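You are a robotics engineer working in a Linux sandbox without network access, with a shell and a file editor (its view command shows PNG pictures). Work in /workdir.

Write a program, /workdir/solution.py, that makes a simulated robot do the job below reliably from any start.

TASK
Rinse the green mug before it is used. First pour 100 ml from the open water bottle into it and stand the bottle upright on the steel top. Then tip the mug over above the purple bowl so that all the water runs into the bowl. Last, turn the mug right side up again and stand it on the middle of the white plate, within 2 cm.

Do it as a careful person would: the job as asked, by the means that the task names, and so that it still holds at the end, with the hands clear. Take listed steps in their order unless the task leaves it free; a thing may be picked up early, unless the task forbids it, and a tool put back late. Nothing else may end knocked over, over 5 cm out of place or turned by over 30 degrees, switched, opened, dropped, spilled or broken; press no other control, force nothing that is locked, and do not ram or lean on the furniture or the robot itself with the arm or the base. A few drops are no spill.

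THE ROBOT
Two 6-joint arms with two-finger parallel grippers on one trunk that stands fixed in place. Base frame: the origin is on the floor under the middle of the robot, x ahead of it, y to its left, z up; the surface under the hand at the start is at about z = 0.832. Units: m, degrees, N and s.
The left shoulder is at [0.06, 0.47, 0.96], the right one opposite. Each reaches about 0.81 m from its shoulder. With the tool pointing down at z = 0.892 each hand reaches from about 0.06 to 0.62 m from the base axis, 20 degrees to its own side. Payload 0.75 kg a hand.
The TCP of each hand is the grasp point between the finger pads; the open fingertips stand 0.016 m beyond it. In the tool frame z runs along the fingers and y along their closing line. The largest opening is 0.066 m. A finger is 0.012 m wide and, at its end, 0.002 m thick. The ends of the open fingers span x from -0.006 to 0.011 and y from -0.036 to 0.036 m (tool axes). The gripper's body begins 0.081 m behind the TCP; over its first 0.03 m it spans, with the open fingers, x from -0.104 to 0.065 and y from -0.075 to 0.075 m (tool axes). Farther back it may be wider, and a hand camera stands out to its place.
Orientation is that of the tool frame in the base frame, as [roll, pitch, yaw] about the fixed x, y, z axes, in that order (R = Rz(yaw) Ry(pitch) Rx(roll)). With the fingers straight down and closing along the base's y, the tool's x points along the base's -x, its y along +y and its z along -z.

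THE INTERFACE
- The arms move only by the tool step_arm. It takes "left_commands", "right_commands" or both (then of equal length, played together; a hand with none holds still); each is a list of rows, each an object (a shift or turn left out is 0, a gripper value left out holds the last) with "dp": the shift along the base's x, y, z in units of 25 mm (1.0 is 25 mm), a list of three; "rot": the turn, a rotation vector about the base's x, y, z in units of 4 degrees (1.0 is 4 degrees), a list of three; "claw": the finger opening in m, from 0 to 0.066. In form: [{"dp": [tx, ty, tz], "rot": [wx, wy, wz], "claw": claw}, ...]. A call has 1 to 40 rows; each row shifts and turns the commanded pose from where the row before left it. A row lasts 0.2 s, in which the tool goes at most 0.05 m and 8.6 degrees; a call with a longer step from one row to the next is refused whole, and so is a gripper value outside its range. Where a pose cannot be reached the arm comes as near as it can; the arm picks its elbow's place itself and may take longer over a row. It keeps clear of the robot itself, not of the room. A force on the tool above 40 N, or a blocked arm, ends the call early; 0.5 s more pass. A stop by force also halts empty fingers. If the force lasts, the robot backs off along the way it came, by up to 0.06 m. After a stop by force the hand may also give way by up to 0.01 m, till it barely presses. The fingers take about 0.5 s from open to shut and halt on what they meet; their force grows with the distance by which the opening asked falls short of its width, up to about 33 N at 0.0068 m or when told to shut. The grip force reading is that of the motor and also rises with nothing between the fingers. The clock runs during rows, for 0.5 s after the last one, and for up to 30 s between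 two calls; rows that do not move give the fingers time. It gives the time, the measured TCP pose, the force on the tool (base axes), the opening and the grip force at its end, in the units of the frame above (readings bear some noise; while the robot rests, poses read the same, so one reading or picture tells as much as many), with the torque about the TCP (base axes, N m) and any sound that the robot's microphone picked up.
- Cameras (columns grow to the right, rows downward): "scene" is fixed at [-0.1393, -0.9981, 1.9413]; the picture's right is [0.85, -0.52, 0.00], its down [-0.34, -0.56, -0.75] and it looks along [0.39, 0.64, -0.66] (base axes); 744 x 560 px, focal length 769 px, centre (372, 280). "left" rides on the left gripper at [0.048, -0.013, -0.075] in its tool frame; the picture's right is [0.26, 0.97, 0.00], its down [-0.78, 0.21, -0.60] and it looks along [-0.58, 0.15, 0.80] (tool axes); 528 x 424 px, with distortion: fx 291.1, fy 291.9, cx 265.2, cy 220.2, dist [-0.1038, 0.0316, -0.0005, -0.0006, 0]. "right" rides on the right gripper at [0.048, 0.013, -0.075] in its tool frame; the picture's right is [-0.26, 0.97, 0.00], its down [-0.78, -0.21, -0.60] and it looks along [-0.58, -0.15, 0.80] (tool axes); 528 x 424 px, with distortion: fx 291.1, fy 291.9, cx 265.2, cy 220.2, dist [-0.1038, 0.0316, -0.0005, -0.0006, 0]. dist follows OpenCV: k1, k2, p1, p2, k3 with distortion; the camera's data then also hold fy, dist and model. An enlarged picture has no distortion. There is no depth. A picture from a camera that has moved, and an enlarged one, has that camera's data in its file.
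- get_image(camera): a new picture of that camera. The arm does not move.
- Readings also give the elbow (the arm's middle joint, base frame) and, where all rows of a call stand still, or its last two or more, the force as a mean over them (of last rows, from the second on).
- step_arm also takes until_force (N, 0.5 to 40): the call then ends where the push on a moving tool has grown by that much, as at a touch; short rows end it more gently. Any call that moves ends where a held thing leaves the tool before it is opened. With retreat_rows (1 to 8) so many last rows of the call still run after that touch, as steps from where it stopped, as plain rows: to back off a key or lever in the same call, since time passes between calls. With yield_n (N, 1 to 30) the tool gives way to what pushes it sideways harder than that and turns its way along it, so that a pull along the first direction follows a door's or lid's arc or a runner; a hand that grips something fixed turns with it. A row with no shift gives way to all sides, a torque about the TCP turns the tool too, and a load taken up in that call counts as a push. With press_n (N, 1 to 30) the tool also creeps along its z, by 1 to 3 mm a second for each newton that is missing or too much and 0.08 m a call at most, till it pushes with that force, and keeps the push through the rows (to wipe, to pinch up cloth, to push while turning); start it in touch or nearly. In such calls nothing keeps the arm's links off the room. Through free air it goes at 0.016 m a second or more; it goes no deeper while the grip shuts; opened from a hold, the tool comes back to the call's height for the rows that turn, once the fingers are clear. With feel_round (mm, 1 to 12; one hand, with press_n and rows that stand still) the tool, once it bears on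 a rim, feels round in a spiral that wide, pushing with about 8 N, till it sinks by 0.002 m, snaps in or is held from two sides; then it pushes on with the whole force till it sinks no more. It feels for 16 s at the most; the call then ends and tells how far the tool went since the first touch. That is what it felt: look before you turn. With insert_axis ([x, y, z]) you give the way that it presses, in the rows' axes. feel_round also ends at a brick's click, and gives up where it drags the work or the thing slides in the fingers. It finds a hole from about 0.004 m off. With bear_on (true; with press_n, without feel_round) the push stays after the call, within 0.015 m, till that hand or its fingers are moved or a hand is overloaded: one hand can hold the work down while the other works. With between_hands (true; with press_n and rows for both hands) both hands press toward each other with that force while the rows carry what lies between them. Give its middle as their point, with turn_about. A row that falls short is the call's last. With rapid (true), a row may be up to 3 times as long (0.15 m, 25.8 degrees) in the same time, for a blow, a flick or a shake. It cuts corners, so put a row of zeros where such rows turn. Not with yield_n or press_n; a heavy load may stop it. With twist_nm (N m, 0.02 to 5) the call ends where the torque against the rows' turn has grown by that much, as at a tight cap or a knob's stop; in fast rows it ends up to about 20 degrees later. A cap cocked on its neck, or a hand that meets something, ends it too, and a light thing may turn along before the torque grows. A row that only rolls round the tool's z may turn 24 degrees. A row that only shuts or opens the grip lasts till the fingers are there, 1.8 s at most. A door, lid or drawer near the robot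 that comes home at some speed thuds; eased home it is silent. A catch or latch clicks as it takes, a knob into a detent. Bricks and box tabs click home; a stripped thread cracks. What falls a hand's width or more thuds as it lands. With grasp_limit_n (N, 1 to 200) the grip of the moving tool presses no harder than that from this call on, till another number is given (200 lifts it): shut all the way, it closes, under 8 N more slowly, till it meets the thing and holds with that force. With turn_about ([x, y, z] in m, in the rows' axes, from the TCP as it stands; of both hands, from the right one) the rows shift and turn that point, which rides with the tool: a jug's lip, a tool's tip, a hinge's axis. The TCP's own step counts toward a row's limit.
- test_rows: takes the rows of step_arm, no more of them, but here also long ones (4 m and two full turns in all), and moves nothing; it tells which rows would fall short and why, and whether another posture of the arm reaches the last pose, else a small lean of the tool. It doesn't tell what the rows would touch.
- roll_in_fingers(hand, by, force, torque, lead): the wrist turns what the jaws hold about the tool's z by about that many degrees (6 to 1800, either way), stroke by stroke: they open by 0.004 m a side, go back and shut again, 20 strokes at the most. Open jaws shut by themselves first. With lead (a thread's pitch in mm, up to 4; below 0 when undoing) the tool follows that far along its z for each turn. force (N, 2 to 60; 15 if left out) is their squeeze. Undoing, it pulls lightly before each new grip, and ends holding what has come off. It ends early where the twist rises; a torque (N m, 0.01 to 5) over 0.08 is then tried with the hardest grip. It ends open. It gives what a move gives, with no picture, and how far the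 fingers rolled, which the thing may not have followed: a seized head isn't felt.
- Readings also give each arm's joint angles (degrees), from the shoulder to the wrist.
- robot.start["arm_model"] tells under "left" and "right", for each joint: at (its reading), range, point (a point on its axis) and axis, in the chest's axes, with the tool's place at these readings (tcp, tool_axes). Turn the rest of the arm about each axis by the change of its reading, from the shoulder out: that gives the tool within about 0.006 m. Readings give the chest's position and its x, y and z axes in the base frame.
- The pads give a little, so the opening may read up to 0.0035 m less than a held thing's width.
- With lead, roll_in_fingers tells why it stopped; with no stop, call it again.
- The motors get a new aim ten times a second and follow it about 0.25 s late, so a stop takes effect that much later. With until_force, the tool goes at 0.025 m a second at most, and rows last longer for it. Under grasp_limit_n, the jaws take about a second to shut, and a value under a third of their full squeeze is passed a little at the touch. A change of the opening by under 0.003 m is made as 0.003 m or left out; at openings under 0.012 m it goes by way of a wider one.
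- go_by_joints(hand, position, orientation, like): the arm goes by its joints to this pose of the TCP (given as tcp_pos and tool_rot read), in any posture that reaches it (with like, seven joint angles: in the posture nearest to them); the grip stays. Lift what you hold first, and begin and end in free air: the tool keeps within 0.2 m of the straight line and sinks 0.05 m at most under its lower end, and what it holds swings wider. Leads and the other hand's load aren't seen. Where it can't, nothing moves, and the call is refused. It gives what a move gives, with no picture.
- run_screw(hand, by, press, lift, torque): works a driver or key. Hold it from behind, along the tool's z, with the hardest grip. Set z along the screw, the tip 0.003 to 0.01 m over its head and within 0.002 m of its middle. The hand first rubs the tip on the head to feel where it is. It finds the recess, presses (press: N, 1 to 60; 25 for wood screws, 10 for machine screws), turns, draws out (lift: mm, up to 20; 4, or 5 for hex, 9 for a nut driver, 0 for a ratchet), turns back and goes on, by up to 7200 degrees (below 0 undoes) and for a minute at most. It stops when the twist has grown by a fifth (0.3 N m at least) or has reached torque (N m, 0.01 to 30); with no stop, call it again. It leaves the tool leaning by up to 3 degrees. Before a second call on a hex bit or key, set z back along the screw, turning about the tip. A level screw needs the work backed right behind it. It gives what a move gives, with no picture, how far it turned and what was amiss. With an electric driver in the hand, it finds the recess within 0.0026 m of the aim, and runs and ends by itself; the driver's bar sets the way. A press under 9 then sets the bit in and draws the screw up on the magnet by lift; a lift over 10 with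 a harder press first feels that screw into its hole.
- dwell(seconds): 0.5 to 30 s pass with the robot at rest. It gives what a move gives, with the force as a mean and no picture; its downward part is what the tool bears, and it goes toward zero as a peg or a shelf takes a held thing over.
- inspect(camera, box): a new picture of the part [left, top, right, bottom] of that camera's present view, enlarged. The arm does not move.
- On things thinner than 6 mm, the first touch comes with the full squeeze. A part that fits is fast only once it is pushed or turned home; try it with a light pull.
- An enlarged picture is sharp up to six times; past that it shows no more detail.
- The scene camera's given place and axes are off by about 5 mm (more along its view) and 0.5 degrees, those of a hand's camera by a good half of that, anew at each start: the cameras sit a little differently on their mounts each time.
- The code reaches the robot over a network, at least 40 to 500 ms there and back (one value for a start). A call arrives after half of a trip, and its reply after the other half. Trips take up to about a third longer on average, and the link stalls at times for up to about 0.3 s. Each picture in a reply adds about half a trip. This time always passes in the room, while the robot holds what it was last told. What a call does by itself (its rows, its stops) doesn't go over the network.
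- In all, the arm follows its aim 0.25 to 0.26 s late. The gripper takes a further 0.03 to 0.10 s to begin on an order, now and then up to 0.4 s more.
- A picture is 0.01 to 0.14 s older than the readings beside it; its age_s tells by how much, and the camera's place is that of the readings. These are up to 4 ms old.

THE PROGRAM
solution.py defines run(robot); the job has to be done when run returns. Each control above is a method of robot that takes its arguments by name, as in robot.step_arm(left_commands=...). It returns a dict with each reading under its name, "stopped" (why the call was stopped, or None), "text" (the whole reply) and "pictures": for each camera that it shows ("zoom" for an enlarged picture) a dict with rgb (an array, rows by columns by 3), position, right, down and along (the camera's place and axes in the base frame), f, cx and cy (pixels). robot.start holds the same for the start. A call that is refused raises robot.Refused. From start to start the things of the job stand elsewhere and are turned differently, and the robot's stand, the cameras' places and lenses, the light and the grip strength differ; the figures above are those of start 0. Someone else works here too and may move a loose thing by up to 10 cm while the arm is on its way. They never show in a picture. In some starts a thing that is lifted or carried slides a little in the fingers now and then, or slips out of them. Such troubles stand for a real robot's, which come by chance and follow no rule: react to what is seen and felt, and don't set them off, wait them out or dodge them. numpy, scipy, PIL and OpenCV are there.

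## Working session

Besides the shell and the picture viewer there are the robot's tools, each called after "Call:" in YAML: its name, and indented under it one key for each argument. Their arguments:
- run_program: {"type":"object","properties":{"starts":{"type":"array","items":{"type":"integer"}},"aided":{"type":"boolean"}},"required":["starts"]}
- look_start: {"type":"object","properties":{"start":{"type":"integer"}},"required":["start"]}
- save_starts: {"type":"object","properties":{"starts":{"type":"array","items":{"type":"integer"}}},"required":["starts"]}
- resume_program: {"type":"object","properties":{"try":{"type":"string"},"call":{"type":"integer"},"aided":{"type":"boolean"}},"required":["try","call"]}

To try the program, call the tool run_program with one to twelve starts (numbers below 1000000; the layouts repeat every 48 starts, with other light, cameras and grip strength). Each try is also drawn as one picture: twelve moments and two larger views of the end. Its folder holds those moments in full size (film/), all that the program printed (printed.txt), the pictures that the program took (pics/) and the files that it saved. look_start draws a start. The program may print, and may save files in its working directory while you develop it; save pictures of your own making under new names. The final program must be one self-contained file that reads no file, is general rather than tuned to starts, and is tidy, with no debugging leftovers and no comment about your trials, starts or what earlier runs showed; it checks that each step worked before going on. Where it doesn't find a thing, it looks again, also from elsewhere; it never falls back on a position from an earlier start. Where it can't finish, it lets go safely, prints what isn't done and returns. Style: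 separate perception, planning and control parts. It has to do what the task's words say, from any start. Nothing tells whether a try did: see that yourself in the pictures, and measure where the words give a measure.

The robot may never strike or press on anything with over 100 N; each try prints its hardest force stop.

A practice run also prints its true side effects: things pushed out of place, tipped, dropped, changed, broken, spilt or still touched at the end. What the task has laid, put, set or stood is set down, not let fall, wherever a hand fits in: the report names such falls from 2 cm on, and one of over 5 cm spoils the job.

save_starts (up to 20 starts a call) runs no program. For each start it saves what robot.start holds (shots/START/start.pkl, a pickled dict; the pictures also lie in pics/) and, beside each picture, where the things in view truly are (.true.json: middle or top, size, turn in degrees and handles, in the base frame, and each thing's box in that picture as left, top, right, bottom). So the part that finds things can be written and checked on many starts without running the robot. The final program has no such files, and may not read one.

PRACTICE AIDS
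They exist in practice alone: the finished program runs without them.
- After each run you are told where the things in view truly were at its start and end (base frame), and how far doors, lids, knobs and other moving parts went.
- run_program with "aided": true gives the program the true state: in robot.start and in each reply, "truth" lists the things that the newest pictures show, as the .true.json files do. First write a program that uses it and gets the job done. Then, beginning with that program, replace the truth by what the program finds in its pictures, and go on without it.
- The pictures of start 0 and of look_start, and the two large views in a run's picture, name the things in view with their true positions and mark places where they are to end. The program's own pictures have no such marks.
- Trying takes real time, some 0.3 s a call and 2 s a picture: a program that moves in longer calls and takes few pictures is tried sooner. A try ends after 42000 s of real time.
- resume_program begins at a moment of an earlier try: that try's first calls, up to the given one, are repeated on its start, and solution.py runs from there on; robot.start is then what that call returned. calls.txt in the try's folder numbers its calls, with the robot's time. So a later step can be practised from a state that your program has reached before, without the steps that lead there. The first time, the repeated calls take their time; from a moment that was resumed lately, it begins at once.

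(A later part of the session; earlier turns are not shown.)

```bash
cd /workdir; cat src/g_plan.py src/l_job.py
```

```text
# ======================================================================================
# Planning: the moves of the job
# ======================================================================================

Trial = namedtuple("Trial", "ease postures")
Trial.__doc__ = """How much room a path leaves to joint limits and things (1: ample), and its postures."""
IMPOSSIBLE = Trial(-1.0, None)

STEEP_PITCHES, LOW_PITCHES = (65.0, 55.0, 45.0, 70.0, 78.0, 85.0), (40.0, 47.0, 55.0)
BOTTLE_GRIP_HEIGHT, BOTTLE_LIFT = 0.102, 0.07
BOTTLE_APPROACH = ((0.15, 0.19), (0.07, 0.212), (0.0, 0.228), (0.0, BOTTLE_GRIP_HEIGHT))   # short of the axis, height
POUR_TILTS = np.arange(0.0, 111.0, 10.0)
TIP_TILTS = np.arange(0.0, 141.0, 10.0)
TIPS = [(short, slant, turn, side) for side in (1, -1)           # short of the bowl's middle, slant, turn of the hand
        for short, slant, turn in ((0.0, 0.0, 12.0), (0.022, -8.0, 12.0), (0.045, -8.0, 12.0), (0.022, -15.0, 25.0))]
PLATE_SIDE = 0.032                               # how far off the plate's middle a mug still stands flat


def try_path(linkage, room, tools, start=None, load=None):
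    """Try a path through these tool poses, from `start` or else from the better posture.

    `load` is what the hand holds, as balls in the tool frame.
    """
    tools = [tools[0]] + glide(*tools, step=0.035, turn=11.0)
    best = IMPOSSIBLE
    for first in linkage.postures(tools[0]) if start is None else [start]:
        path = linkage.track(first, tools) if start is not None or linkage.slack(first) > 0 else None
        if path is None:
            continue
        gap = min(room.clearance(linkage.balls(q)) for q in path)
        ease = min(gap / 0.028, min(map(linkage.slack, path)) / 10.0, min(abs(q[4]) for q in path) / 15.0)
        if load is not None:
            ease = min(ease, min(room.clearance(placed(load, tool), with_top=False) for tool in tools) / 0.028,
                       (linkage.longest_lever - max(map(linkage.lever, path))) / 0.05)
        best = max(best, Trial(ease, path), key=lambda trial: trial.ease)
    return best


def first_good(options, what):
    """The first of these (ease, plan) pairs with ample room, else the roomiest that will do."""
    best = (0.3, None)
    for option in options:
        best = max(best, option, key=lambda pair: pair[0])
        if best[0] >= 0.95:
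            break
    print("    plan", what, round(best[0], 2))  #DBG
    if best[1] is None:
        raise Trouble(f"found no way to {what}")
    return best[1]


def bearing(linkage, place):
    return azimuth_of(place - linkage.shoulder)


def lifted_clear(room, tool, balls, gap):
    """The tool pose raised until these balls, given in its frame, clear everything by `gap`."""
    for _ in range(40):
        if room.clearance(placed(balls, tool)) >= gap:
            break
        tool = tool.shifted(0.005 * UP)
    return tool


def vacant_shift(room, place, radius):
    """The least level shift that takes a round thing at this place clear of the others."""
    shifts = lattice([-0.1, -0.1, 0.0], [0.1, 0.1, 0.0], 0.01)
    return min((shift for shift in shifts if room.vacancy(place + shift) > radius + 0.012
                and shift[0] > min(-0.001, room.front_x + radius - place[0])), key=np.linalg.norm, default=np.zeros(3))


def load_of(shape, in_hand):
    return placed(BODIES[shape], in_hand)


def gaze_options(linkage, room, target, elevation, distance, turns, above_fingers=0.0):
    for turn in turns:
        tool = gazing(linkage, target, bearing(linkage, target) + turn, elevation, distance, above_fingers)
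        trial = try_path(linkage, room, [tool])
        yield trial.ease, trial.postures and trial.postures[0]


def lookout_options(linkage, room, target):
    """Postures, higher than any of the things, from which a hand's camera surveys the top."""
    for elevation, distance in ((72.0, 0.46), (60.0, 0.50)):
        yield from gaze_options(linkage, room, target, elevation, distance, (0.0, 25.0, -25.0), above_fingers=6.0)


def handle_grasp(pitch):
    """Tool pose, in the mug's frame, with the fingers flat on the flanks of the handle's upper arm
    and their ends against the wall below it. The steeper they are, the better that braces the mug."""
    R = pointing(180.0, pitch, camera_above=True)
    out, up = (np.interp(pitch, [45.0, 55.0, 70.0, 90.0], values)
               for values in ([0.038, 0.0378, 0.0378, 0.0565], [0.054, 0.049, 0.049, 0.042]))
    return Pose(R, [out, 0.0, up] - R @ FINGER_CORNERS[1])


def handle_approach(linkage, mug, pitch):
    """Two tool poses that show rim and handle, one above the handle, and one just short of the grasp."""
    grasp, sight = handle_grasp(pitch), pointing(180.0, pitch + 22.0, camera_above=True)[:, 2]
    looks = [Pose(grasp.R, [0.015, 0.0, 0.09] - distance * sight - grasp.R @ (linkage.camera * [1, 0, 1]))
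             for distance in (0.185, 0.145)]
    return [mug @ tool for tool in (*looks, grasp.shifted([0.018, 0.0, 0.035]), grasp.shifted([0.003, 0.0, 0.0]))]


def way_off_handle(mug, in_hand):
    """Tool poses that take the open fingers off the handle and to where the whole mug shows."""
    return [mug @ in_hand.inverse().shifted(shift) for shift in ([0.018, 0.0, 0.03], [0.04, 0.0, 0.11])]


def carry_path(tool, goal, lift):
    return [tool, tool.shifted(lift * UP), goal.shifted(lift * UP), goal]


def mug_move_options(linkage, room, mug, goal):
    """Ways to take the mug from above and stand it at `goal`: first posture, pitch and lift.

    Very steep fingers do not keep it from swinging, so they barely lift it."""
    room = room.without(Mug)
    for pitch in STEEP_PITCHES:
        grasp = handle_grasp(pitch)
        for lift in (0.06, 0.13) if pitch <= 70.0 else (0.025,):
            tools = handle_approach(linkage, mug, pitch)[:-1] + carry_path(mug @ grasp, goal @ grasp, lift)
            trial = try_path(linkage, room, tools + way_off_handle(goal, grasp.inverse()), load=load_of(Mug, grasp.inverse()))
            yield trial.ease, trial.postures and (trial.postures[0], pitch, lift)


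def mug_take_options(linkage, room, mug):
    """Ways to take the mug: first posture and pitch."""
    for pitch in LOW_PITCHES + STEEP_PITCHES:
        trial = try_path(linkage, room.without(Mug), handle_approach(linkage, mug, pitch))
        yield trial.ease, trial.postures and (trial.postures[0], pitch)


def tip_path(room, linkage, in_hand, yaw, direction, short):
    """Tool poses that turn the held mug over towards `direction`, its lip over the bowl."""
    lip = circle(Mug.radius, Mug.height, direction - yaw)
    balls = np.concatenate([linkage.hand_balls, load_of(Mug, in_hand)])
    bowl, path = room.things[Bowl].p, []
    for tilt in TIP_TILTS:
        R = from_rotvec(tilt * heading(direction + 90.0)) @ rot_z(yaw)
        back = (short + 0.07 * max(0.0, 1.0 - tilt / 45.0)) * heading(bearing(linkage, bowl))
        place = bowl - back - 0.018 * heading(direction) + (Bowl.height + 0.03) * UP
        path.append(lifted_clear(room, Pose(R, place - R @ lip) @ in_hand.inverse(), balls, 0.03))
    return path


def tip_options(linkage, room, before, in_hand, start=None):
    """Ways to go on from the tool poses `before` and empty the held mug over the bowl."""
    room, load = room.without(Mug), load_of(Mug, in_hand)
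    for short, slant, turn, side in TIPS:
        ahead = bearing(linkage, room.things[Bowl].p) + side * turn
        tipping = tip_path(room, linkage, in_hand, ahead + 180.0, ahead - side * (90.0 - slant), short)
        upright = standing((before[-1] @ in_hand).p, (before[-1] @ in_hand).yaw, (tipping[0] @ in_hand).p[2])
        way = [upright @ in_hand.inverse(), tipping[0]]
        trial = try_path(linkage, room, before + way + tipping[1:], start, load)
        yield trial.ease, trial.postures and (trial.postures[0], way, tipping)


def set_down_options(linkage, room, start, in_hand, place, height):
    """Ways to bring the held mug, level at first, to `height` over this place, and to leave it there."""
    room, tool, load = room.without(Mug), linkage.tool(start), load_of(Mug, in_hand)
    for turn in (30.0, 15.0, 45.0, 0.0, 65.0, -20.0, -40.0):
        mug = standing(place, bearing(linkage, place) + 180.0 + turn, place[2])
        hover = mug.shifted(height * UP) @ in_hand.inverse()
        way = [Pose(hover.R, [*hover.p[:2], max(tool.p[2], hover.p[2])]), hover]
        trial = try_path(linkage, room, [tool, *way], start, load)
        if trial.postures:
            leaving = [hover, mug @ in_hand.inverse(), *way_off_handle(mug, in_hand)]
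            yield min(trial.ease, try_path(linkage, room, leaving, trial.postures[-1]).ease), (way, mug.yaw)


def bottle_grasp(azimuth, short=0.0, height=BOTTLE_GRIP_HEIGHT):
    return Pose(pointing(azimuth, 0.0, camera_above=False), height * UP - short * heading(azimuth))


def bottle_approach(bottle, azimuth):
    """Tool poses that come up to the bottle's neck and slide down over its shoulder to the grasp."""
    return [standing(bottle.p, z=bottle.p[2]) @ bottle_grasp(azimuth, *stage) for stage in BOTTLE_APPROACH]


def way_off_bottle(bottle, in_hand):
    """Tool poses that draw the open fingers off the bottle and to where its neck shows."""
    tool = bottle @ in_hand.inverse()
    return [tool.shifted(-0.03 * tool.axis + 0.01 * UP), bottle_approach(bottle, bottle.yaw)[0]]


def pour_pose(mug, ahead, tilt, lip_height):
    """Pose of the bottle as it leans to the left of `ahead`, its mouth nearing the mug's middle."""
    towards = heading(ahead + 90.0)
    R = from_rotvec(-tilt * heading(ahead)) @ rot_z(ahead)
    short = 0.012 + 0.13 * max(0.0, 1.0 - tilt / 50.0)
    return Pose(R, mug.p - short * towards + lip_height * UP - R @ [0.0, Bottle.mouth_radius, Bottle.height])


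def lip_heights(linkage, room, ahead):
    """For each of the pouring tilts, how high the bottle's lip has to be for all to stay clear.

    The hand keeps its height while the water runs: an outstretched arm rises only by jerks."""
    grasp, mug = bottle_grasp(0.0), room.things[Mug]
    balls = np.concatenate([linkage.hand_balls, load_of(Bottle, grasp.inverse())])
    heights = []
    for tilt in POUR_TILTS:
        lowest = Mug.height + 0.028 + (Bottle.height - BOTTLE_GRIP_HEIGHT) * max(np.cos(np.radians(tilt)), -0.05)
        tool = pour_pose(mug, ahead, tilt, lowest) @ grasp
        gap = np.interp(tilt, [40.0, 60.0], [0.045, 0.028])
        rise = max(lifted_clear(room.without(Mug), tool, balls, gap).p[2], lifted_clear(room, tool, balls, 0.018).p[2])
        heights.append(lowest + rise - tool.p[2])
    return np.maximum.accumulate(heights[::-1])[::-1]


Pour = namedtuple("Pour", "ahead lip_heights")


def pour_options(linkage, room, before=(), start=None):
    """Ways to go on from the tool poses `before` and pour from the held bottle into the mug."""
    room, mug, grasp = room.without(Bottle), room.things[Mug], bottle_grasp(0.0)
    for turn in (-10.0, -25.0, 5.0, -40.0, 20.0):
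        ahead = bearing(linkage, mug.p) + turn
        pour = Pour(ahead, lip_heights(linkage, room, ahead))
        tools = [pour_pose(mug, ahead, *pair) @ grasp for pair in zip(POUR_TILTS, pour.lip_heights)]
        trial = try_path(linkage, room.without(Mug), [*before, *tools], start, load_of(Bottle, grasp.inverse()))
        yield trial.ease, trial.postures and (trial.postures[0], pour)


def bottle_options(linkage, room):
    """Ways to take the bottle so that it can be poured: first posture and azimuth of the fingers."""
    bottle = room.things[Bottle]
    for turn in (30.0, 45.0, 60.0, 75.0, 90.0, 105.0, 15.0, 0.0, -30.0, -60.0):
        azimuth = bearing(linkage, bottle.p) + turn
        tools = bottle_approach(bottle, azimuth)
        tools.append(tools[-1].shifted(BOTTLE_LIFT * UP))
        if try_path(linkage, room.without(Bottle), tools).ease > 0.3:
            ease, plan = max(pour_options(linkage, room, tools), key=lambda pair: pair[0])
            yield ease, plan and (plan[0], azimuth)


def watch_options(linkage, room):
    """Postures from which a hand's camera sees into the mug while it is filled."""
    rim = room.things[Mug](Mug.height * UP)
    return gaze_options(linkage, room, rim, 60.0, 0.29, (35.0, 25.0, 50.0, -30.0, 65.0, -50.0), above_fingers=-15.0)


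def witness_options(linkage, room, target):
    """Postures from which a free hand's camera sees the other hand bring the mug to `target`."""
    for elevation, distance in ((58.0, 0.42), (48.0, 0.50), (42.0, 0.60)):
        yield from gaze_options(linkage, room, target, elevation, distance, (0.0, 20.0, -20.0))


def rinse_options(linkage, room, mug):
    """Ways to take the filled mug so that it can be emptied: first posture and pitch."""
    for pitch in LOW_PITCHES:
        tools = handle_approach(linkage, mug, pitch)
        if try_path(linkage, room.without(Mug), tools).ease > 0.3:
            for ease, plan in tip_options(linkage, room, tools, handle_grasp(pitch).inverse()):
                yield ease, plan and (plan[0], pitch)


def best_ease(options, enough=0.95):
    best = -1.0
    for ease, _ in options:
        best = max(best, ease)
        if best >= enough:
            break
    return best


def filling_ease(left, right, room, mug):
    """How well the mug can be filled, watched and taken up again at this pose, in the left arm's room."""
    room = room.having(Mug, mug)
    steps = (pour_options(right, Room(room.things)), watch_options(left, room), rinse_options(left, room, mug))
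    if any(best_ease(options, 0.3) < 0.3 for options in steps):
        return -1.0
    return best_ease(bottle_options(right, Room(room.things)))


def free_places(left, right, room):
    """Places on the top between the things, the handiest first, each with the gap round the mug there."""
    mug, others = room.things[Mug], room.without(Mug)
    centres = np.array([pose.p for pose in room.things.values()])
    places = lattice([room.front_x + Mug.radius, centres[:, 1].min(), TOP_Z], [*centres[:, :2].max(axis=0), TOP_Z], 0.015)
    gaps = np.array([others.vacancy(place) - Mug.radius for place in places])

    def distances(point):
        return np.linalg.norm((places - point)[:, :2], axis=1)

    cost = (0.3 * distances(mug.p) + 3.0 * np.maximum(0.06 - gaps, 0.0)
            + 5.0 * np.maximum(distances(right.shoulder) - 0.66, 0.0) + 2.0 * np.maximum(distances(left.shoulder) - 0.64, 0.0)
            + 2.0 * np.maximum(0.24 - distances(room.things[Bottle].p), 0.0))
    cost[gaps < 0.04] = np.inf
    for _ in range(8):
        if np.isinf(cost.min()):
            return
        best = np.argmin(cost)
        cost[distances(places[best]) < 0.04] = np.inf
        yield places[best], gaps[best]


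def filling_options(left, right, room):
    """Poses at which the mug can be filled. Where the plate takes up all that both arms
    reach with a load, the side of the plate's well has to serve."""
    plate = room.things[Plate].p
    on_plate = [(plate + circle(PLATE_SIDE, Plate.well_height, bearing(right, plate) + turn), 0.04) for turn in (180.0, 120.0)]
    for place, gap in [*free_places(left, right, room), *on_plate]:
        for turn in (40.0, 65.0, 20.0):
            goal = standing(place, bearing(left, place) + 180.0 + turn, place[2])
            ease = min(best_ease(mug_move_options(left, room, room.things[Mug], goal)), gap / 0.05)
            if ease > 0.3:
                yield min(ease, filling_ease(left, right, room, goal)), goal
                break


# ======================================================================================
# Control: the job
# ======================================================================================

Step = namedtuple("Step", "name action needed")


class Job:
    ATTEMPTS = 5

    def __init__(self, robot):
        self.work = Workplace(robot)
        self.mug, self.bottle = MugHand(self.work, self.work.left), BottleHand(self.work, self.work.right)
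        self.troubles = (Trouble, robot.Refused, ValueError, ArithmeticError, cv2.error)
        self.millilitres = 0.0
        self.steps = [Step("pour 100 ml into the mug", self.fill, (Bottle, Mug, Bowl, Plate)),
                      Step("stand the bottle on the top", self.bottle.stand, (Bottle, Mug, Bowl, Plate)),
                      Step("empty the mug into the bowl", self.mug.empty, (Mug, Bowl, Plate)),
                      Step("stand the mug on the plate", self.serve, (Mug, Plate))]

    def run(self):
        """Do the steps in their order; after trouble, put things down, look anew and try again."""
        failures, looked = 0, False
        while self.steps and failures < self.ATTEMPTS:
            step = self.steps[0]
            looked = looked or self.attempt("look around", partial(self.look_around, step.needed))
            if looked and self.attempt(step.name, step.action):
                self.steps.pop(0)
                failures = 0
            else:
                failures, looked = failures + 1, False
                self.withdraw()
        self.withdraw()
        print("Not done: " + "; ".join(step.name for step in self.steps) if self.steps else "The job is done.")

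    def attempt(self, name, action):
        """Tells whether the action went through."""
        try:
            action()
        except self.troubles as trouble:
            print(f"Trouble while trying to {name}: {trouble}")
            if not isinstance(trouble, Trouble): print(__import__("traceback").format_exc())  #DBG
            return False
        return True

    def look_around(self, needed):
        self.work.survey(needed)
        self.mug.find_handle()

    def withdraw(self):
        """Put down what the hands hold and take them clear of the things."""
        for hand in (self.bottle, self.mug):
            for _ in range(3):
                if hand.holds():
                    self.attempt(f"put the {hand.shape.name} down", hand.put_back)
            self.attempt("let go", hand.let_go)
            self.attempt("withdraw", partial(self.work.go_home, hand.arm))

    def fill(self):
        if self.millilitres >= Pouring.ENOUGH:
            return
        work, left = self.work, self.work.left
        if filling_ease(left.linkage, work.right.linkage, work.room(left), work.things[Mug]) < 0.6:
            self.mug.relocate()
        work.go_to(left, first_good(watch_options(left.linkage, work.room(left)), "watch the mug"))
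        work.refresh(Mug, Plate, Bowl)
        self.bottle.take()
        pouring = Pouring(work, self.bottle, self.millilitres)
        try:
            pouring.run()
        finally:
            self.millilitres = pouring.millilitres

    def serve(self):
        self.mug.stand_on_plate()
        mug = self.work.things[Mug]
        axis = self.work.mug_from(Plate, mug)
        miss = max(np.hypot(*point[:2]) for point in (axis, axis + 2 * Mug.middle * heading(mug.yaw)))
        print("@@ off", round(miss * 1e3, 1))  #DBG
        if miss > 0.018:
            raise Trouble(f"the mug stands {miss * 1000:.0f} mm off the plate's middle")


def run(robot):
    Job(robot).run()
```

```bash
cd /workdir; cat src/a_head.py src/c_view.py src/d_shapes.py
```

```text
"""Rinse the green mug: pour 100 ml from the bottle into it, empty it into the purple
bowl and stand it on the middle of the white plate.

The file has four parts: geometry and models, perception, planning, and control.
Lengths are in metres and angles in degrees, in the robot's base frame.
"""
from collections import namedtuple
from functools import cached_property, partial

import cv2
import numpy as np
from scipy.spatial.transform import Rotation

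# ======================================================================================
# Geometry and models
# ======================================================================================

UP = np.array([0.0, 0.0, 1.0])
TOP_Z = 0.832                                    # height of the steel top


def unit(v):
    return v / np.linalg.norm(v, axis=-1, keepdims=True)


def heading(azimuth):
    """Level unit vector(s) at this azimuth."""
    a = np.radians(azimuth)
    return np.stack([np.cos(a), np.sin(a), np.zeros_like(a)], axis=-1)


def azimuth_of(v):
    return float(np.degrees(np.arctan2(v[1], v[0])))


def wrap(angle):
    return (angle + 180.0) % 360.0 - 180.0


def level_distance(a, b):
    return float(np.hypot(a[0] - b[0], a[1] - b[1]))


def from_rotvec(vector):
    return cv2.Rodrigues(np.radians(np.asarray(vector, float)))[0]


def to_rotvec(matrix):
    return Rotation.from_matrix(matrix).as_rotvec(degrees=True)


def rot_y(angle):
    c, s = np.cos(np.radians(angle)), np.sin(np.radians(angle))
    return np.array([[c, 0.0, s], [0.0, 1.0, 0.0], [-s, 0.0, c]])


def rot_z(angle):
    c, s = np.cos(np.radians(angle)), np.sin(np.radians(angle))
    return np.array([[c, -s, 0.0], [s, c, 0.0], [0.0, 0.0, 1.0]])


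class Pose:
    """A rigid placement: rotation matrix R and position p."""

    def __init__(self, R=np.eye(3), p=(0.0, 0.0, 0.0)):
        self.R, self.p = np.asarray(R, float), np.asarray(p, float)

    def __matmul__(self, other):
        return Pose(self.R @ other.R, self.R @ other.p + self.p)

    def __call__(self, points):
        return np.asarray(points, float) @ self.R.T + self.p

    def inverse(self):
        return Pose(self.R.T, -self.R.T @ self.p)

    def shifted(self, shift):
        return Pose(self.R, self.p + shift)

    def turned(self, rotvec, pivot):
        turn = from_rotvec(rotvec)
        return Pose(turn @ self.R, pivot + turn @ (self.p - pivot))

    def toward(self, other, share):
        turn = from_rotvec(share * to_rotvec(other.R @ self.R.T))
        return Pose(turn @ self.R, self.p + share * (other.p - self.p))

    def gap(self, other):
        """Distance and angle to another pose."""
        return np.linalg.norm(other.p - self.p), np.linalg.norm(to_rotvec(other.R @ self.R.T))

    @property
    def axis(self):
        return self.R[:, 2]

    @property
    def tilt(self):
        return float(np.degrees(np.arccos(np.clip(self.R[2, 2], -1.0, 1.0))))

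    @property
    def yaw(self):
        return azimuth_of(self.R[:, 0])


def standing(place, yaw=0.0, z=TOP_Z):
    """Pose of a thing that stands upright; a thing's origin is the middle of its foot."""
    return Pose(rot_z(yaw), [place[0], place[1], z])


def circle(radius, height, angles):
    return radius * heading(np.asarray(angles, float)) + height * UP


def euler_of(R):
    """Roll, pitch and yaw, also where the tool's x is upright."""
    pitch = np.degrees(np.arctan2(-R[2, 0], np.hypot(R[0, 0], R[1, 0])))
    yaw = azimuth_of(R[:, 0])
    rest = (rot_z(yaw) @ rot_y(pitch)).T @ R
    return [float(np.degrees(np.arctan2(rest[2, 1], rest[1, 1]))), float(pitch), yaw]

# ======================================================================================
# Perception: pictures and edge fitting
# ======================================================================================

class View:
    """One picture with its camera, and the colour maps that the finders use."""

    def __init__(self, picture, correction=Pose(), hidden=()):
        self.rgb = np.asarray(picture["rgb"], np.float32)
        axes = np.column_stack([picture["right"], picture["down"], picture["along"]])
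        self.camera = correction @ Pose(Rotation.from_matrix(axes).as_matrix(), picture["position"])
        self.focal = np.array([picture["f"], picture.get("fy", picture["f"])], float)
        self.centre = np.array([picture["cx"], picture["cy"]], float)
        self.distortion = picture.get("dist")
        self.size = np.array(self.rgb.shape[1::-1])
        self.hidden = hidden                     # point sets whose hulls block the sight

    def project(self, points):
        local = (np.asarray(points, float) - self.camera.p) @ self.camera.R
        xy = local[..., :2] / np.maximum(local[..., 2:], 1e-3)
        if self.distortion is not None:
            k1, k2, p1, p2, _ = self.distortion
            x, y = xy[..., 0], xy[..., 1]
            r2 = np.minimum(x * x + y * y, 2.0)
            tangential = np.stack([2 * p1 * x * y + p2 * (r2 + 2 * x * x),
                                   2 * p2 * x * y + p1 * (r2 + 2 * y * y)], axis=-1)
            xy = xy * (1 + k1 * r2 + k2 * r2 * r2)[..., None] + np.clip(tangential, -0.01, 0.01)
        return self.centre + self.focal * xy

    def pixels_per_metre(self, point):
        return self.focal[0] / max((point - self.camera.p) @ self.camera.axis, 0.02)

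    def sample(self, image, uv):
        """Values of a map at picture places of any array shape."""
        flat = np.clip(uv, -10, 2000).reshape(-1, 2).astype(np.float32) - 0.5
        padded = np.pad(flat, ((0, -len(flat) % 512), (0, 0))).reshape(-1, 512, 2)
        values = cv2.remap(image, padded, None, cv2.INTER_LINEAR, borderMode=cv2.BORDER_REPLICATE)
        return values.reshape(-1, *image.shape[2:])[:len(flat)].reshape(*uv.shape[:-1], *image.shape[2:])

    def shows(self, uv):
        return self.sample(self.free, uv) > 0.5

    @cached_property
    def free(self):
        """1 where the picture shows the room, 0 at its border and behind the robot."""
        free = np.zeros(self.rgb.shape[:2], np.float32)
        free[2:-2, 2:-2] = 1.0
        for points in self.hidden:
            ahead = points[(points - self.camera.p) @ self.camera.axis > 0.005]
            if len(ahead) >= 3:
                hull = cv2.convexHull(np.clip(self.project(ahead), -9000, 9000).astype(np.int32))
                cv2.fillConvexPoly(free, hull, 0.0)
        return free

    @cached_property
    def smooth(self):
        return cv2.GaussianBlur(self.rgb, (0, 0), 0.8)

    @cached_property
    def log(self):
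        return np.log(self.smooth + 10.0)

    @cached_property
    def light(self):
        return self.log.mean(axis=2)

    @cached_property
    def dark(self):
        return -self.light

    @cached_property
    def pale(self):
        return self.mixed(self.smooth, 0.5, 0.0, 0.5)

    @cached_property
    def green(self):
        return self.mixed(self.log, -0.5, 1.0, -0.5)

    @cached_property
    def green_nearby(self):
        return cv2.dilate(self.green, cv2.getStructuringElement(cv2.MORPH_ELLIPSE, (9, 9)))

    @cached_property
    def green_paint(self):
        return self.mixed(self.smooth, -0.5, 1.0, -0.5)

    @cached_property
    def blue(self):
        return self.mixed(self.log, -1.0, 0.0, 1.0)

    @cached_property
    def purple(self):
        return np.clip(np.minimum(self.mixed(self.log, 0.0, -1.0, 1.0), self.mixed(self.log, 2.0, -2.0, 0.0)), -0.1, 0.35)

    @cached_property
    def yellow(self):
        return np.minimum(self.mixed(self.log, 0.0, 1.0, -1.0), self.mixed(self.log, 1.0, 0.0, -1.0))

    @cached_property
    def yellow_paint(self):
        return np.minimum(self.mixed(self.smooth, 0.0, 1.0, -1.0), self.mixed(self.smooth, 1.0, 0.0, -1.0))

    @staticmethod
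    def mixed(image, *weights):
        return image @ np.array(weights, np.float32)


Edge = namedtuple("Edge", "points outward image strength in_sight", defaults=[True])
Edge.__doc__ = """Model points on an edge, points just outside it, the map in which the value falls
on the way out, the fall that counts as a full edge, and which of the points can be seen."""

Fit = namedtuple("Fit", "value support spread")
Fit.__doc__ = """A fitted value, the share of the expected edge that was found on it, and the
standard deviations of the fitted parameters."""


def edge_offsets(view, edge, reach):
    """For each point of an edge: its place, the normal, the offset to the best fall, its weight."""
    uv = view.project(edge.points)
    along = np.gradient(uv, axis=0)
    normal = unit(np.stack([along[:, 1], -along[:, 0]], axis=1) + 1e-9)
    normal *= np.where(np.sum(normal * (view.project(edge.outward) - uv), axis=1) < 0, -1.0, 1.0)[:, None]
    steps = np.arange(-np.ceil(reach) - 2, np.ceil(reach) + 2.1, 0.5)
    profile = view.sample(edge.image, uv[:, None] + steps[:, None] * normal[:, None])
    fall = (profile[:, :-6] - profile[:, 6:]) / edge.strength
    steps = steps[3:-3]
    best = np.argmax((np.minimum(fall, 1.0) + 0.2 * fall)[:, 1:-1] * (1 - 0.3 * (steps[1:-1] / steps[-1]) ** 2), axis=1) + 1
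    before, peak, after = (fall[np.arange(len(uv)), best + k] for k in (-1, 0, 1))
    offset = steps[best] + 0.5 * np.clip(0.5 * (before - after) / np.minimum(before - 2 * peak + after, -1e-6), -1, 1)
    seen = view.shows(uv) & view.shows(uv + offset[:, None] * normal) & edge.in_sight
    return uv, normal, offset, np.clip(1.5 * peak - 0.5, 0.0, 1.0) * seen, seen


def fit_edges(view, edges_at, start, sigma, reaches, noise=0.6):
    """Adjust parameters until the edges `edges_at(parameters)` lie on those of the picture.

    `sigma` tells how far each parameter may be from `start`, `reaches` how many pixels are
    searched in each round.
    """
    start, sigma = np.asarray(start, float), np.asarray(sigma, float)
    x = start.copy()

    def places(parameters):
        return view.project(np.concatenate([edge.points for edge in edges_at(parameters)]))

    for reach in reaches:
        found = [edge_offsets(view, edge, reach) for edge in edges_at(x)]
        uv, normal, offset, weight, seen = (np.concatenate(part) for part in zip(*found))
        jacobian = np.stack([np.sum((places(x + 0.01 * step) - uv) * normal, axis=1) / 0.01
                             for step in np.diag(sigma)], axis=1)
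        change = np.zeros(len(x))
        for width in np.geomspace(max(reach, 1.5), max(0.25 * reach, 1.2), 6):
            trust = weight / (1 + ((offset - jacobian @ change) / width) ** 2) ** 2 / (4 * noise ** 2)
            information = jacobian.T @ (jacobian * trust[:, None]) + np.eye(len(x))
            change = np.linalg.solve(information, jacobian.T @ (trust * offset) - (x - start) / sigma)
        x = x + change * sigma
    on_edge = weight * (np.abs(offset - jacobian @ change) < 3 * noise)
    support = on_edge.sum() / max(seen.sum(), 0.35 * len(seen))
    return Fit(x, float(support), sigma * np.sqrt(np.diag(np.linalg.inv(information))))


# ======================================================================================
# Perception: what the things look like
# ======================================================================================

Contrast = namedtuple("Contrast", "inner outer image strength")
Contrast.__doc__ = """Pairs of points, with x towards the camera, between which a map falls by about
`strength`; without outer points the fall is taken to the picture's median. A thing has a set of
contrasts for each way it can look; they tell roughly where it is, and its edges tell exactly."""


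def round_edge(pose, radius, height, angles, image, strength, outward=(0.001, 0.0)):
    return Edge(pose(circle(radius, height, angles)),
                pose(circle(radius + outward[0], height + outward[1], angles)), image, strength)


class Mug:
    """Green mug with a white inside; its handle lies along its x."""
    name, radius, height, grid, view_radius = "mug", 0.039, 0.095, (0.005, 0.005, 0.015), 0.062
    least_support = 0.55
    foot_radius = 0.037
    white_rim = (0.0376, 0.0935)                 # radius and height at which white turns green
    handle = np.array([[0.045, 0, 0.079], [0.052, 0, 0.0805], [0.059, 0, 0.079], [0.065, 0, 0.074],
                       [0.069, 0, 0.067], [0.071, 0, 0.058]])       # upper part of its middle line
    handle_width, handle_depth = 0.015, 0.010
    middle = 0.009                               # from the axis, halfway to the middle of body and handle
    inner_radii, floor_height = (0.034, 0.0355), 0.0065        # inside, at the foot and at the rim

    @classmethod
    def inner_radius(cls, height):
        return np.interp(height, [0.0, cls.height], cls.inner_radii)

    @classmethod
    def millilitres(cls, level):
        return 1e6 * np.pi * cls.inner_radius(level / 2) ** 2 * max(level - cls.floor_height, 0.0)

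    @classmethod
    def contrasts(cls):
        front, around = np.linspace(-75, 75, 9), np.arange(0.0, 360.0, 30.0)
        wall = np.concatenate([circle(0.0388, height, front) for height in (0.09, 0.075)])
        flanks = np.array([[0.0, side, height] for height in (0.05, 0.065, 0.08) for side in (-1, 1)])
        from_aside = [Contrast(wall, None, "green", 0.4),
                      Contrast(wall, circle(0.026, 0.095, np.tile(front, 2)), "green", 0.4),
                      Contrast(flanks * [1, 0.033, 1] + [0.02, 0, 0], flanks * [1, 0.049, 1], "green", 0.3),
                      Contrast(circle(0.032, 0.095, around), circle(0.039, 0.085, 0 * around), "pale", 40.0)]
        from_above = [Contrast(circle(0.0385, 0.093, around), circle(radius, 0.093, around), "green_nearby", 0.15)
                      for radius in (0.028, 0.05)]
        return [from_aside, from_above]

    @classmethod
    def edges(cls, view, pose):
        eye = pose.inverse()(view.camera.p)
        edges = [round_edge(pose, *cls.white_rim, np.arange(0.0, 360.0, 4.0), view.pale, 30.0)]
        flare = (cls.radius - cls.foot_radius) / cls.height
        heights = np.linspace(0.012, 0.088, 20)[:, None]
        grazing = (cls.foot_radius + eye[2] * flare) / np.hypot(eye[0], eye[1])
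        for side in (-1, 1):
            angle = azimuth_of(eye) + side * np.degrees(np.arccos(min(grazing, 1.0)))
            wall = (cls.foot_radius + flare * heights) * heading(angle) + heights * UP
            edges.append(Edge(pose(wall), pose(wall + 0.001 * heading(angle)), view.green_paint, 10.0,
                              grazing < 0.6))
        return edges

    @classmethod
    def handle_edges(cls, view, pose):
        """The handle's two flanks and its outer end, as they show from above."""
        line = np.concatenate([np.linspace(a, b, 3, endpoint=False) for a, b in zip(cls.handle, cls.handle[1:])])
        edges = [Edge(pose(line + [0, side * cls.handle_width / 2, 0]), pose(line + [0, side * cls.handle_width, 0]),
                      view.green, 0.15) for side in (-1, 1)]
        rays = (cls.handle - pose.inverse()(view.camera.p)) * [1, 0, 1]
        last = np.argmax(np.arctan2(rays[:, 0], -rays[:, 2]))
        outward = unit(np.cross(rays[last], [0, 1, 0]))
        end = cls.handle[last] + cls.handle_depth / 2 * outward + np.linspace([0, -0.002, 0], [0, 0.002, 0], 12)
        return edges + [Edge(pose(end), pose(end + 0.001 * outward), view.green, 0.15)]


class Bowl:
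    name, radius, height, grid, view_radius = "bowl", 0.108, 0.095, (0.008, 0.008, 0.015), 0.135
    least_support = 0.45

    @classmethod
    def contrasts(cls):
        far, near = np.linspace(80, 280, 16), np.linspace(-60, 60, 6)
        return [[Contrast(circle(0.098, 0.095, far), circle(0.118, 0.095, far), "purple", 0.3),
                 Contrast(circle(0.085, 0.095, near), None, "purple", 0.3)]]

    @classmethod
    def edges(cls, view, pose):
        """The rim, wherever the outer wall does not show beside it."""
        eye, around = pose.inverse()(view.camera.p) - cls.height * UP, np.arange(0.0, 360.0, 3.0)
        rim = round_edge(pose, cls.radius, cls.height - 0.002, around, view.purple, 0.2)
        return [rim._replace(in_sight=heading(around) @ eye - cls.radius < 0.4 * eye[2])]


class Plate:
    name, radius, height, grid, view_radius = "plate", 0.134, 0.025, (0.008, 0.008, 0.015), 0.16
    least_support = 0.38
    well_height = 0.009

    @classmethod
    def contrasts(cls):
        around = np.arange(0.0, 360.0, 15.0)
        return [[Contrast(circle(0.125, 0.024, around), circle(0.143, 0.025, around), "light", 0.3),
                 Contrast(circle(0.08, 0.012, around[::2]), None, "light", 0.3)]]

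    @classmethod
    def edges(cls, view, pose):
        return [round_edge(pose, cls.radius, cls.height - 0.002, np.arange(0.0, 360.0, 3.0), view.smooth[..., 2].copy(), 25.0)]


class Lid:
    name, radius, height, grid = "lid", 0.016, 0.013, 0.004

    @classmethod
    def contrasts(cls):
        around = np.arange(0.0, 360.0, 45.0)
        return [[Contrast(circle(0.003, 0.013, around), None, "yellow", 0.8),
                 Contrast(circle(0.011, 0.013, around), circle(0.028, 0.008, around), "yellow", 0.8)]]


class Bottle:
    """Clear bottle, known by the yellow ring round its neck."""
    name, radius, height, grid, view_radius = "bottle", 0.032, 0.213, (0.003, 0.003, 0.015), 0.045
    least_support = 0.55
    ring_radius, ring_heights = 0.0155, (0.1972, 0.2008)
    ring = 0.199 * UP
    mouth_radius = 0.012

    @classmethod
    def contrasts(cls):
        near = np.linspace(-120, 120, 12)
        ring = circle(0.0145, 0.199, near)
        return [[Contrast(ring, None, "yellow", 0.5),
                 Contrast(ring, circle(0.022, 0.193, near), "yellow", 0.4),
                 Contrast(ring, circle(0.004, 0.207, near), "yellow", 0.4)]]

    @classmethod
    def edges(cls, view, pose):
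        eye = pose.inverse()(view.camera.p) - cls.ring
        towards, distance = azimuth_of(eye), np.hypot(eye[0], eye[1])
        low, high = cls.ring_heights
        steep, far = bool(eye[2] > 0.55 * distance), np.linspace(92, 130, 8)
        from_above = [round_edge(pose, cls.ring_radius, height, towards + angles, view.yellow_paint, 25.0)
                      for height, angles in ((low, np.linspace(-88, 88, 30)), (high, far), (high, -far))]
        from_aside = [round_edge(pose, cls.ring_radius, height, towards + np.linspace(-62, 62, 18), view.yellow, 0.3, (0.0, way))
                      for height, way in ((low, -0.001), (high, 0.001))]
        for side in (-1, 1):
            outward = heading(towards + side * np.degrees(np.arccos(min(cls.ring_radius / distance, 1.0))))
            end = cls.ring_radius * outward + np.linspace(low + 0.001, high - 0.0006, 14)[:, None] * UP
            from_aside.append(Edge(pose(end), pose(end + 0.001 * outward), view.yellow, 0.3))
        return ([edge._replace(in_sight=steep) for edge in from_above]
                + [edge._replace(in_sight=not steep) for edge in from_aside])
```

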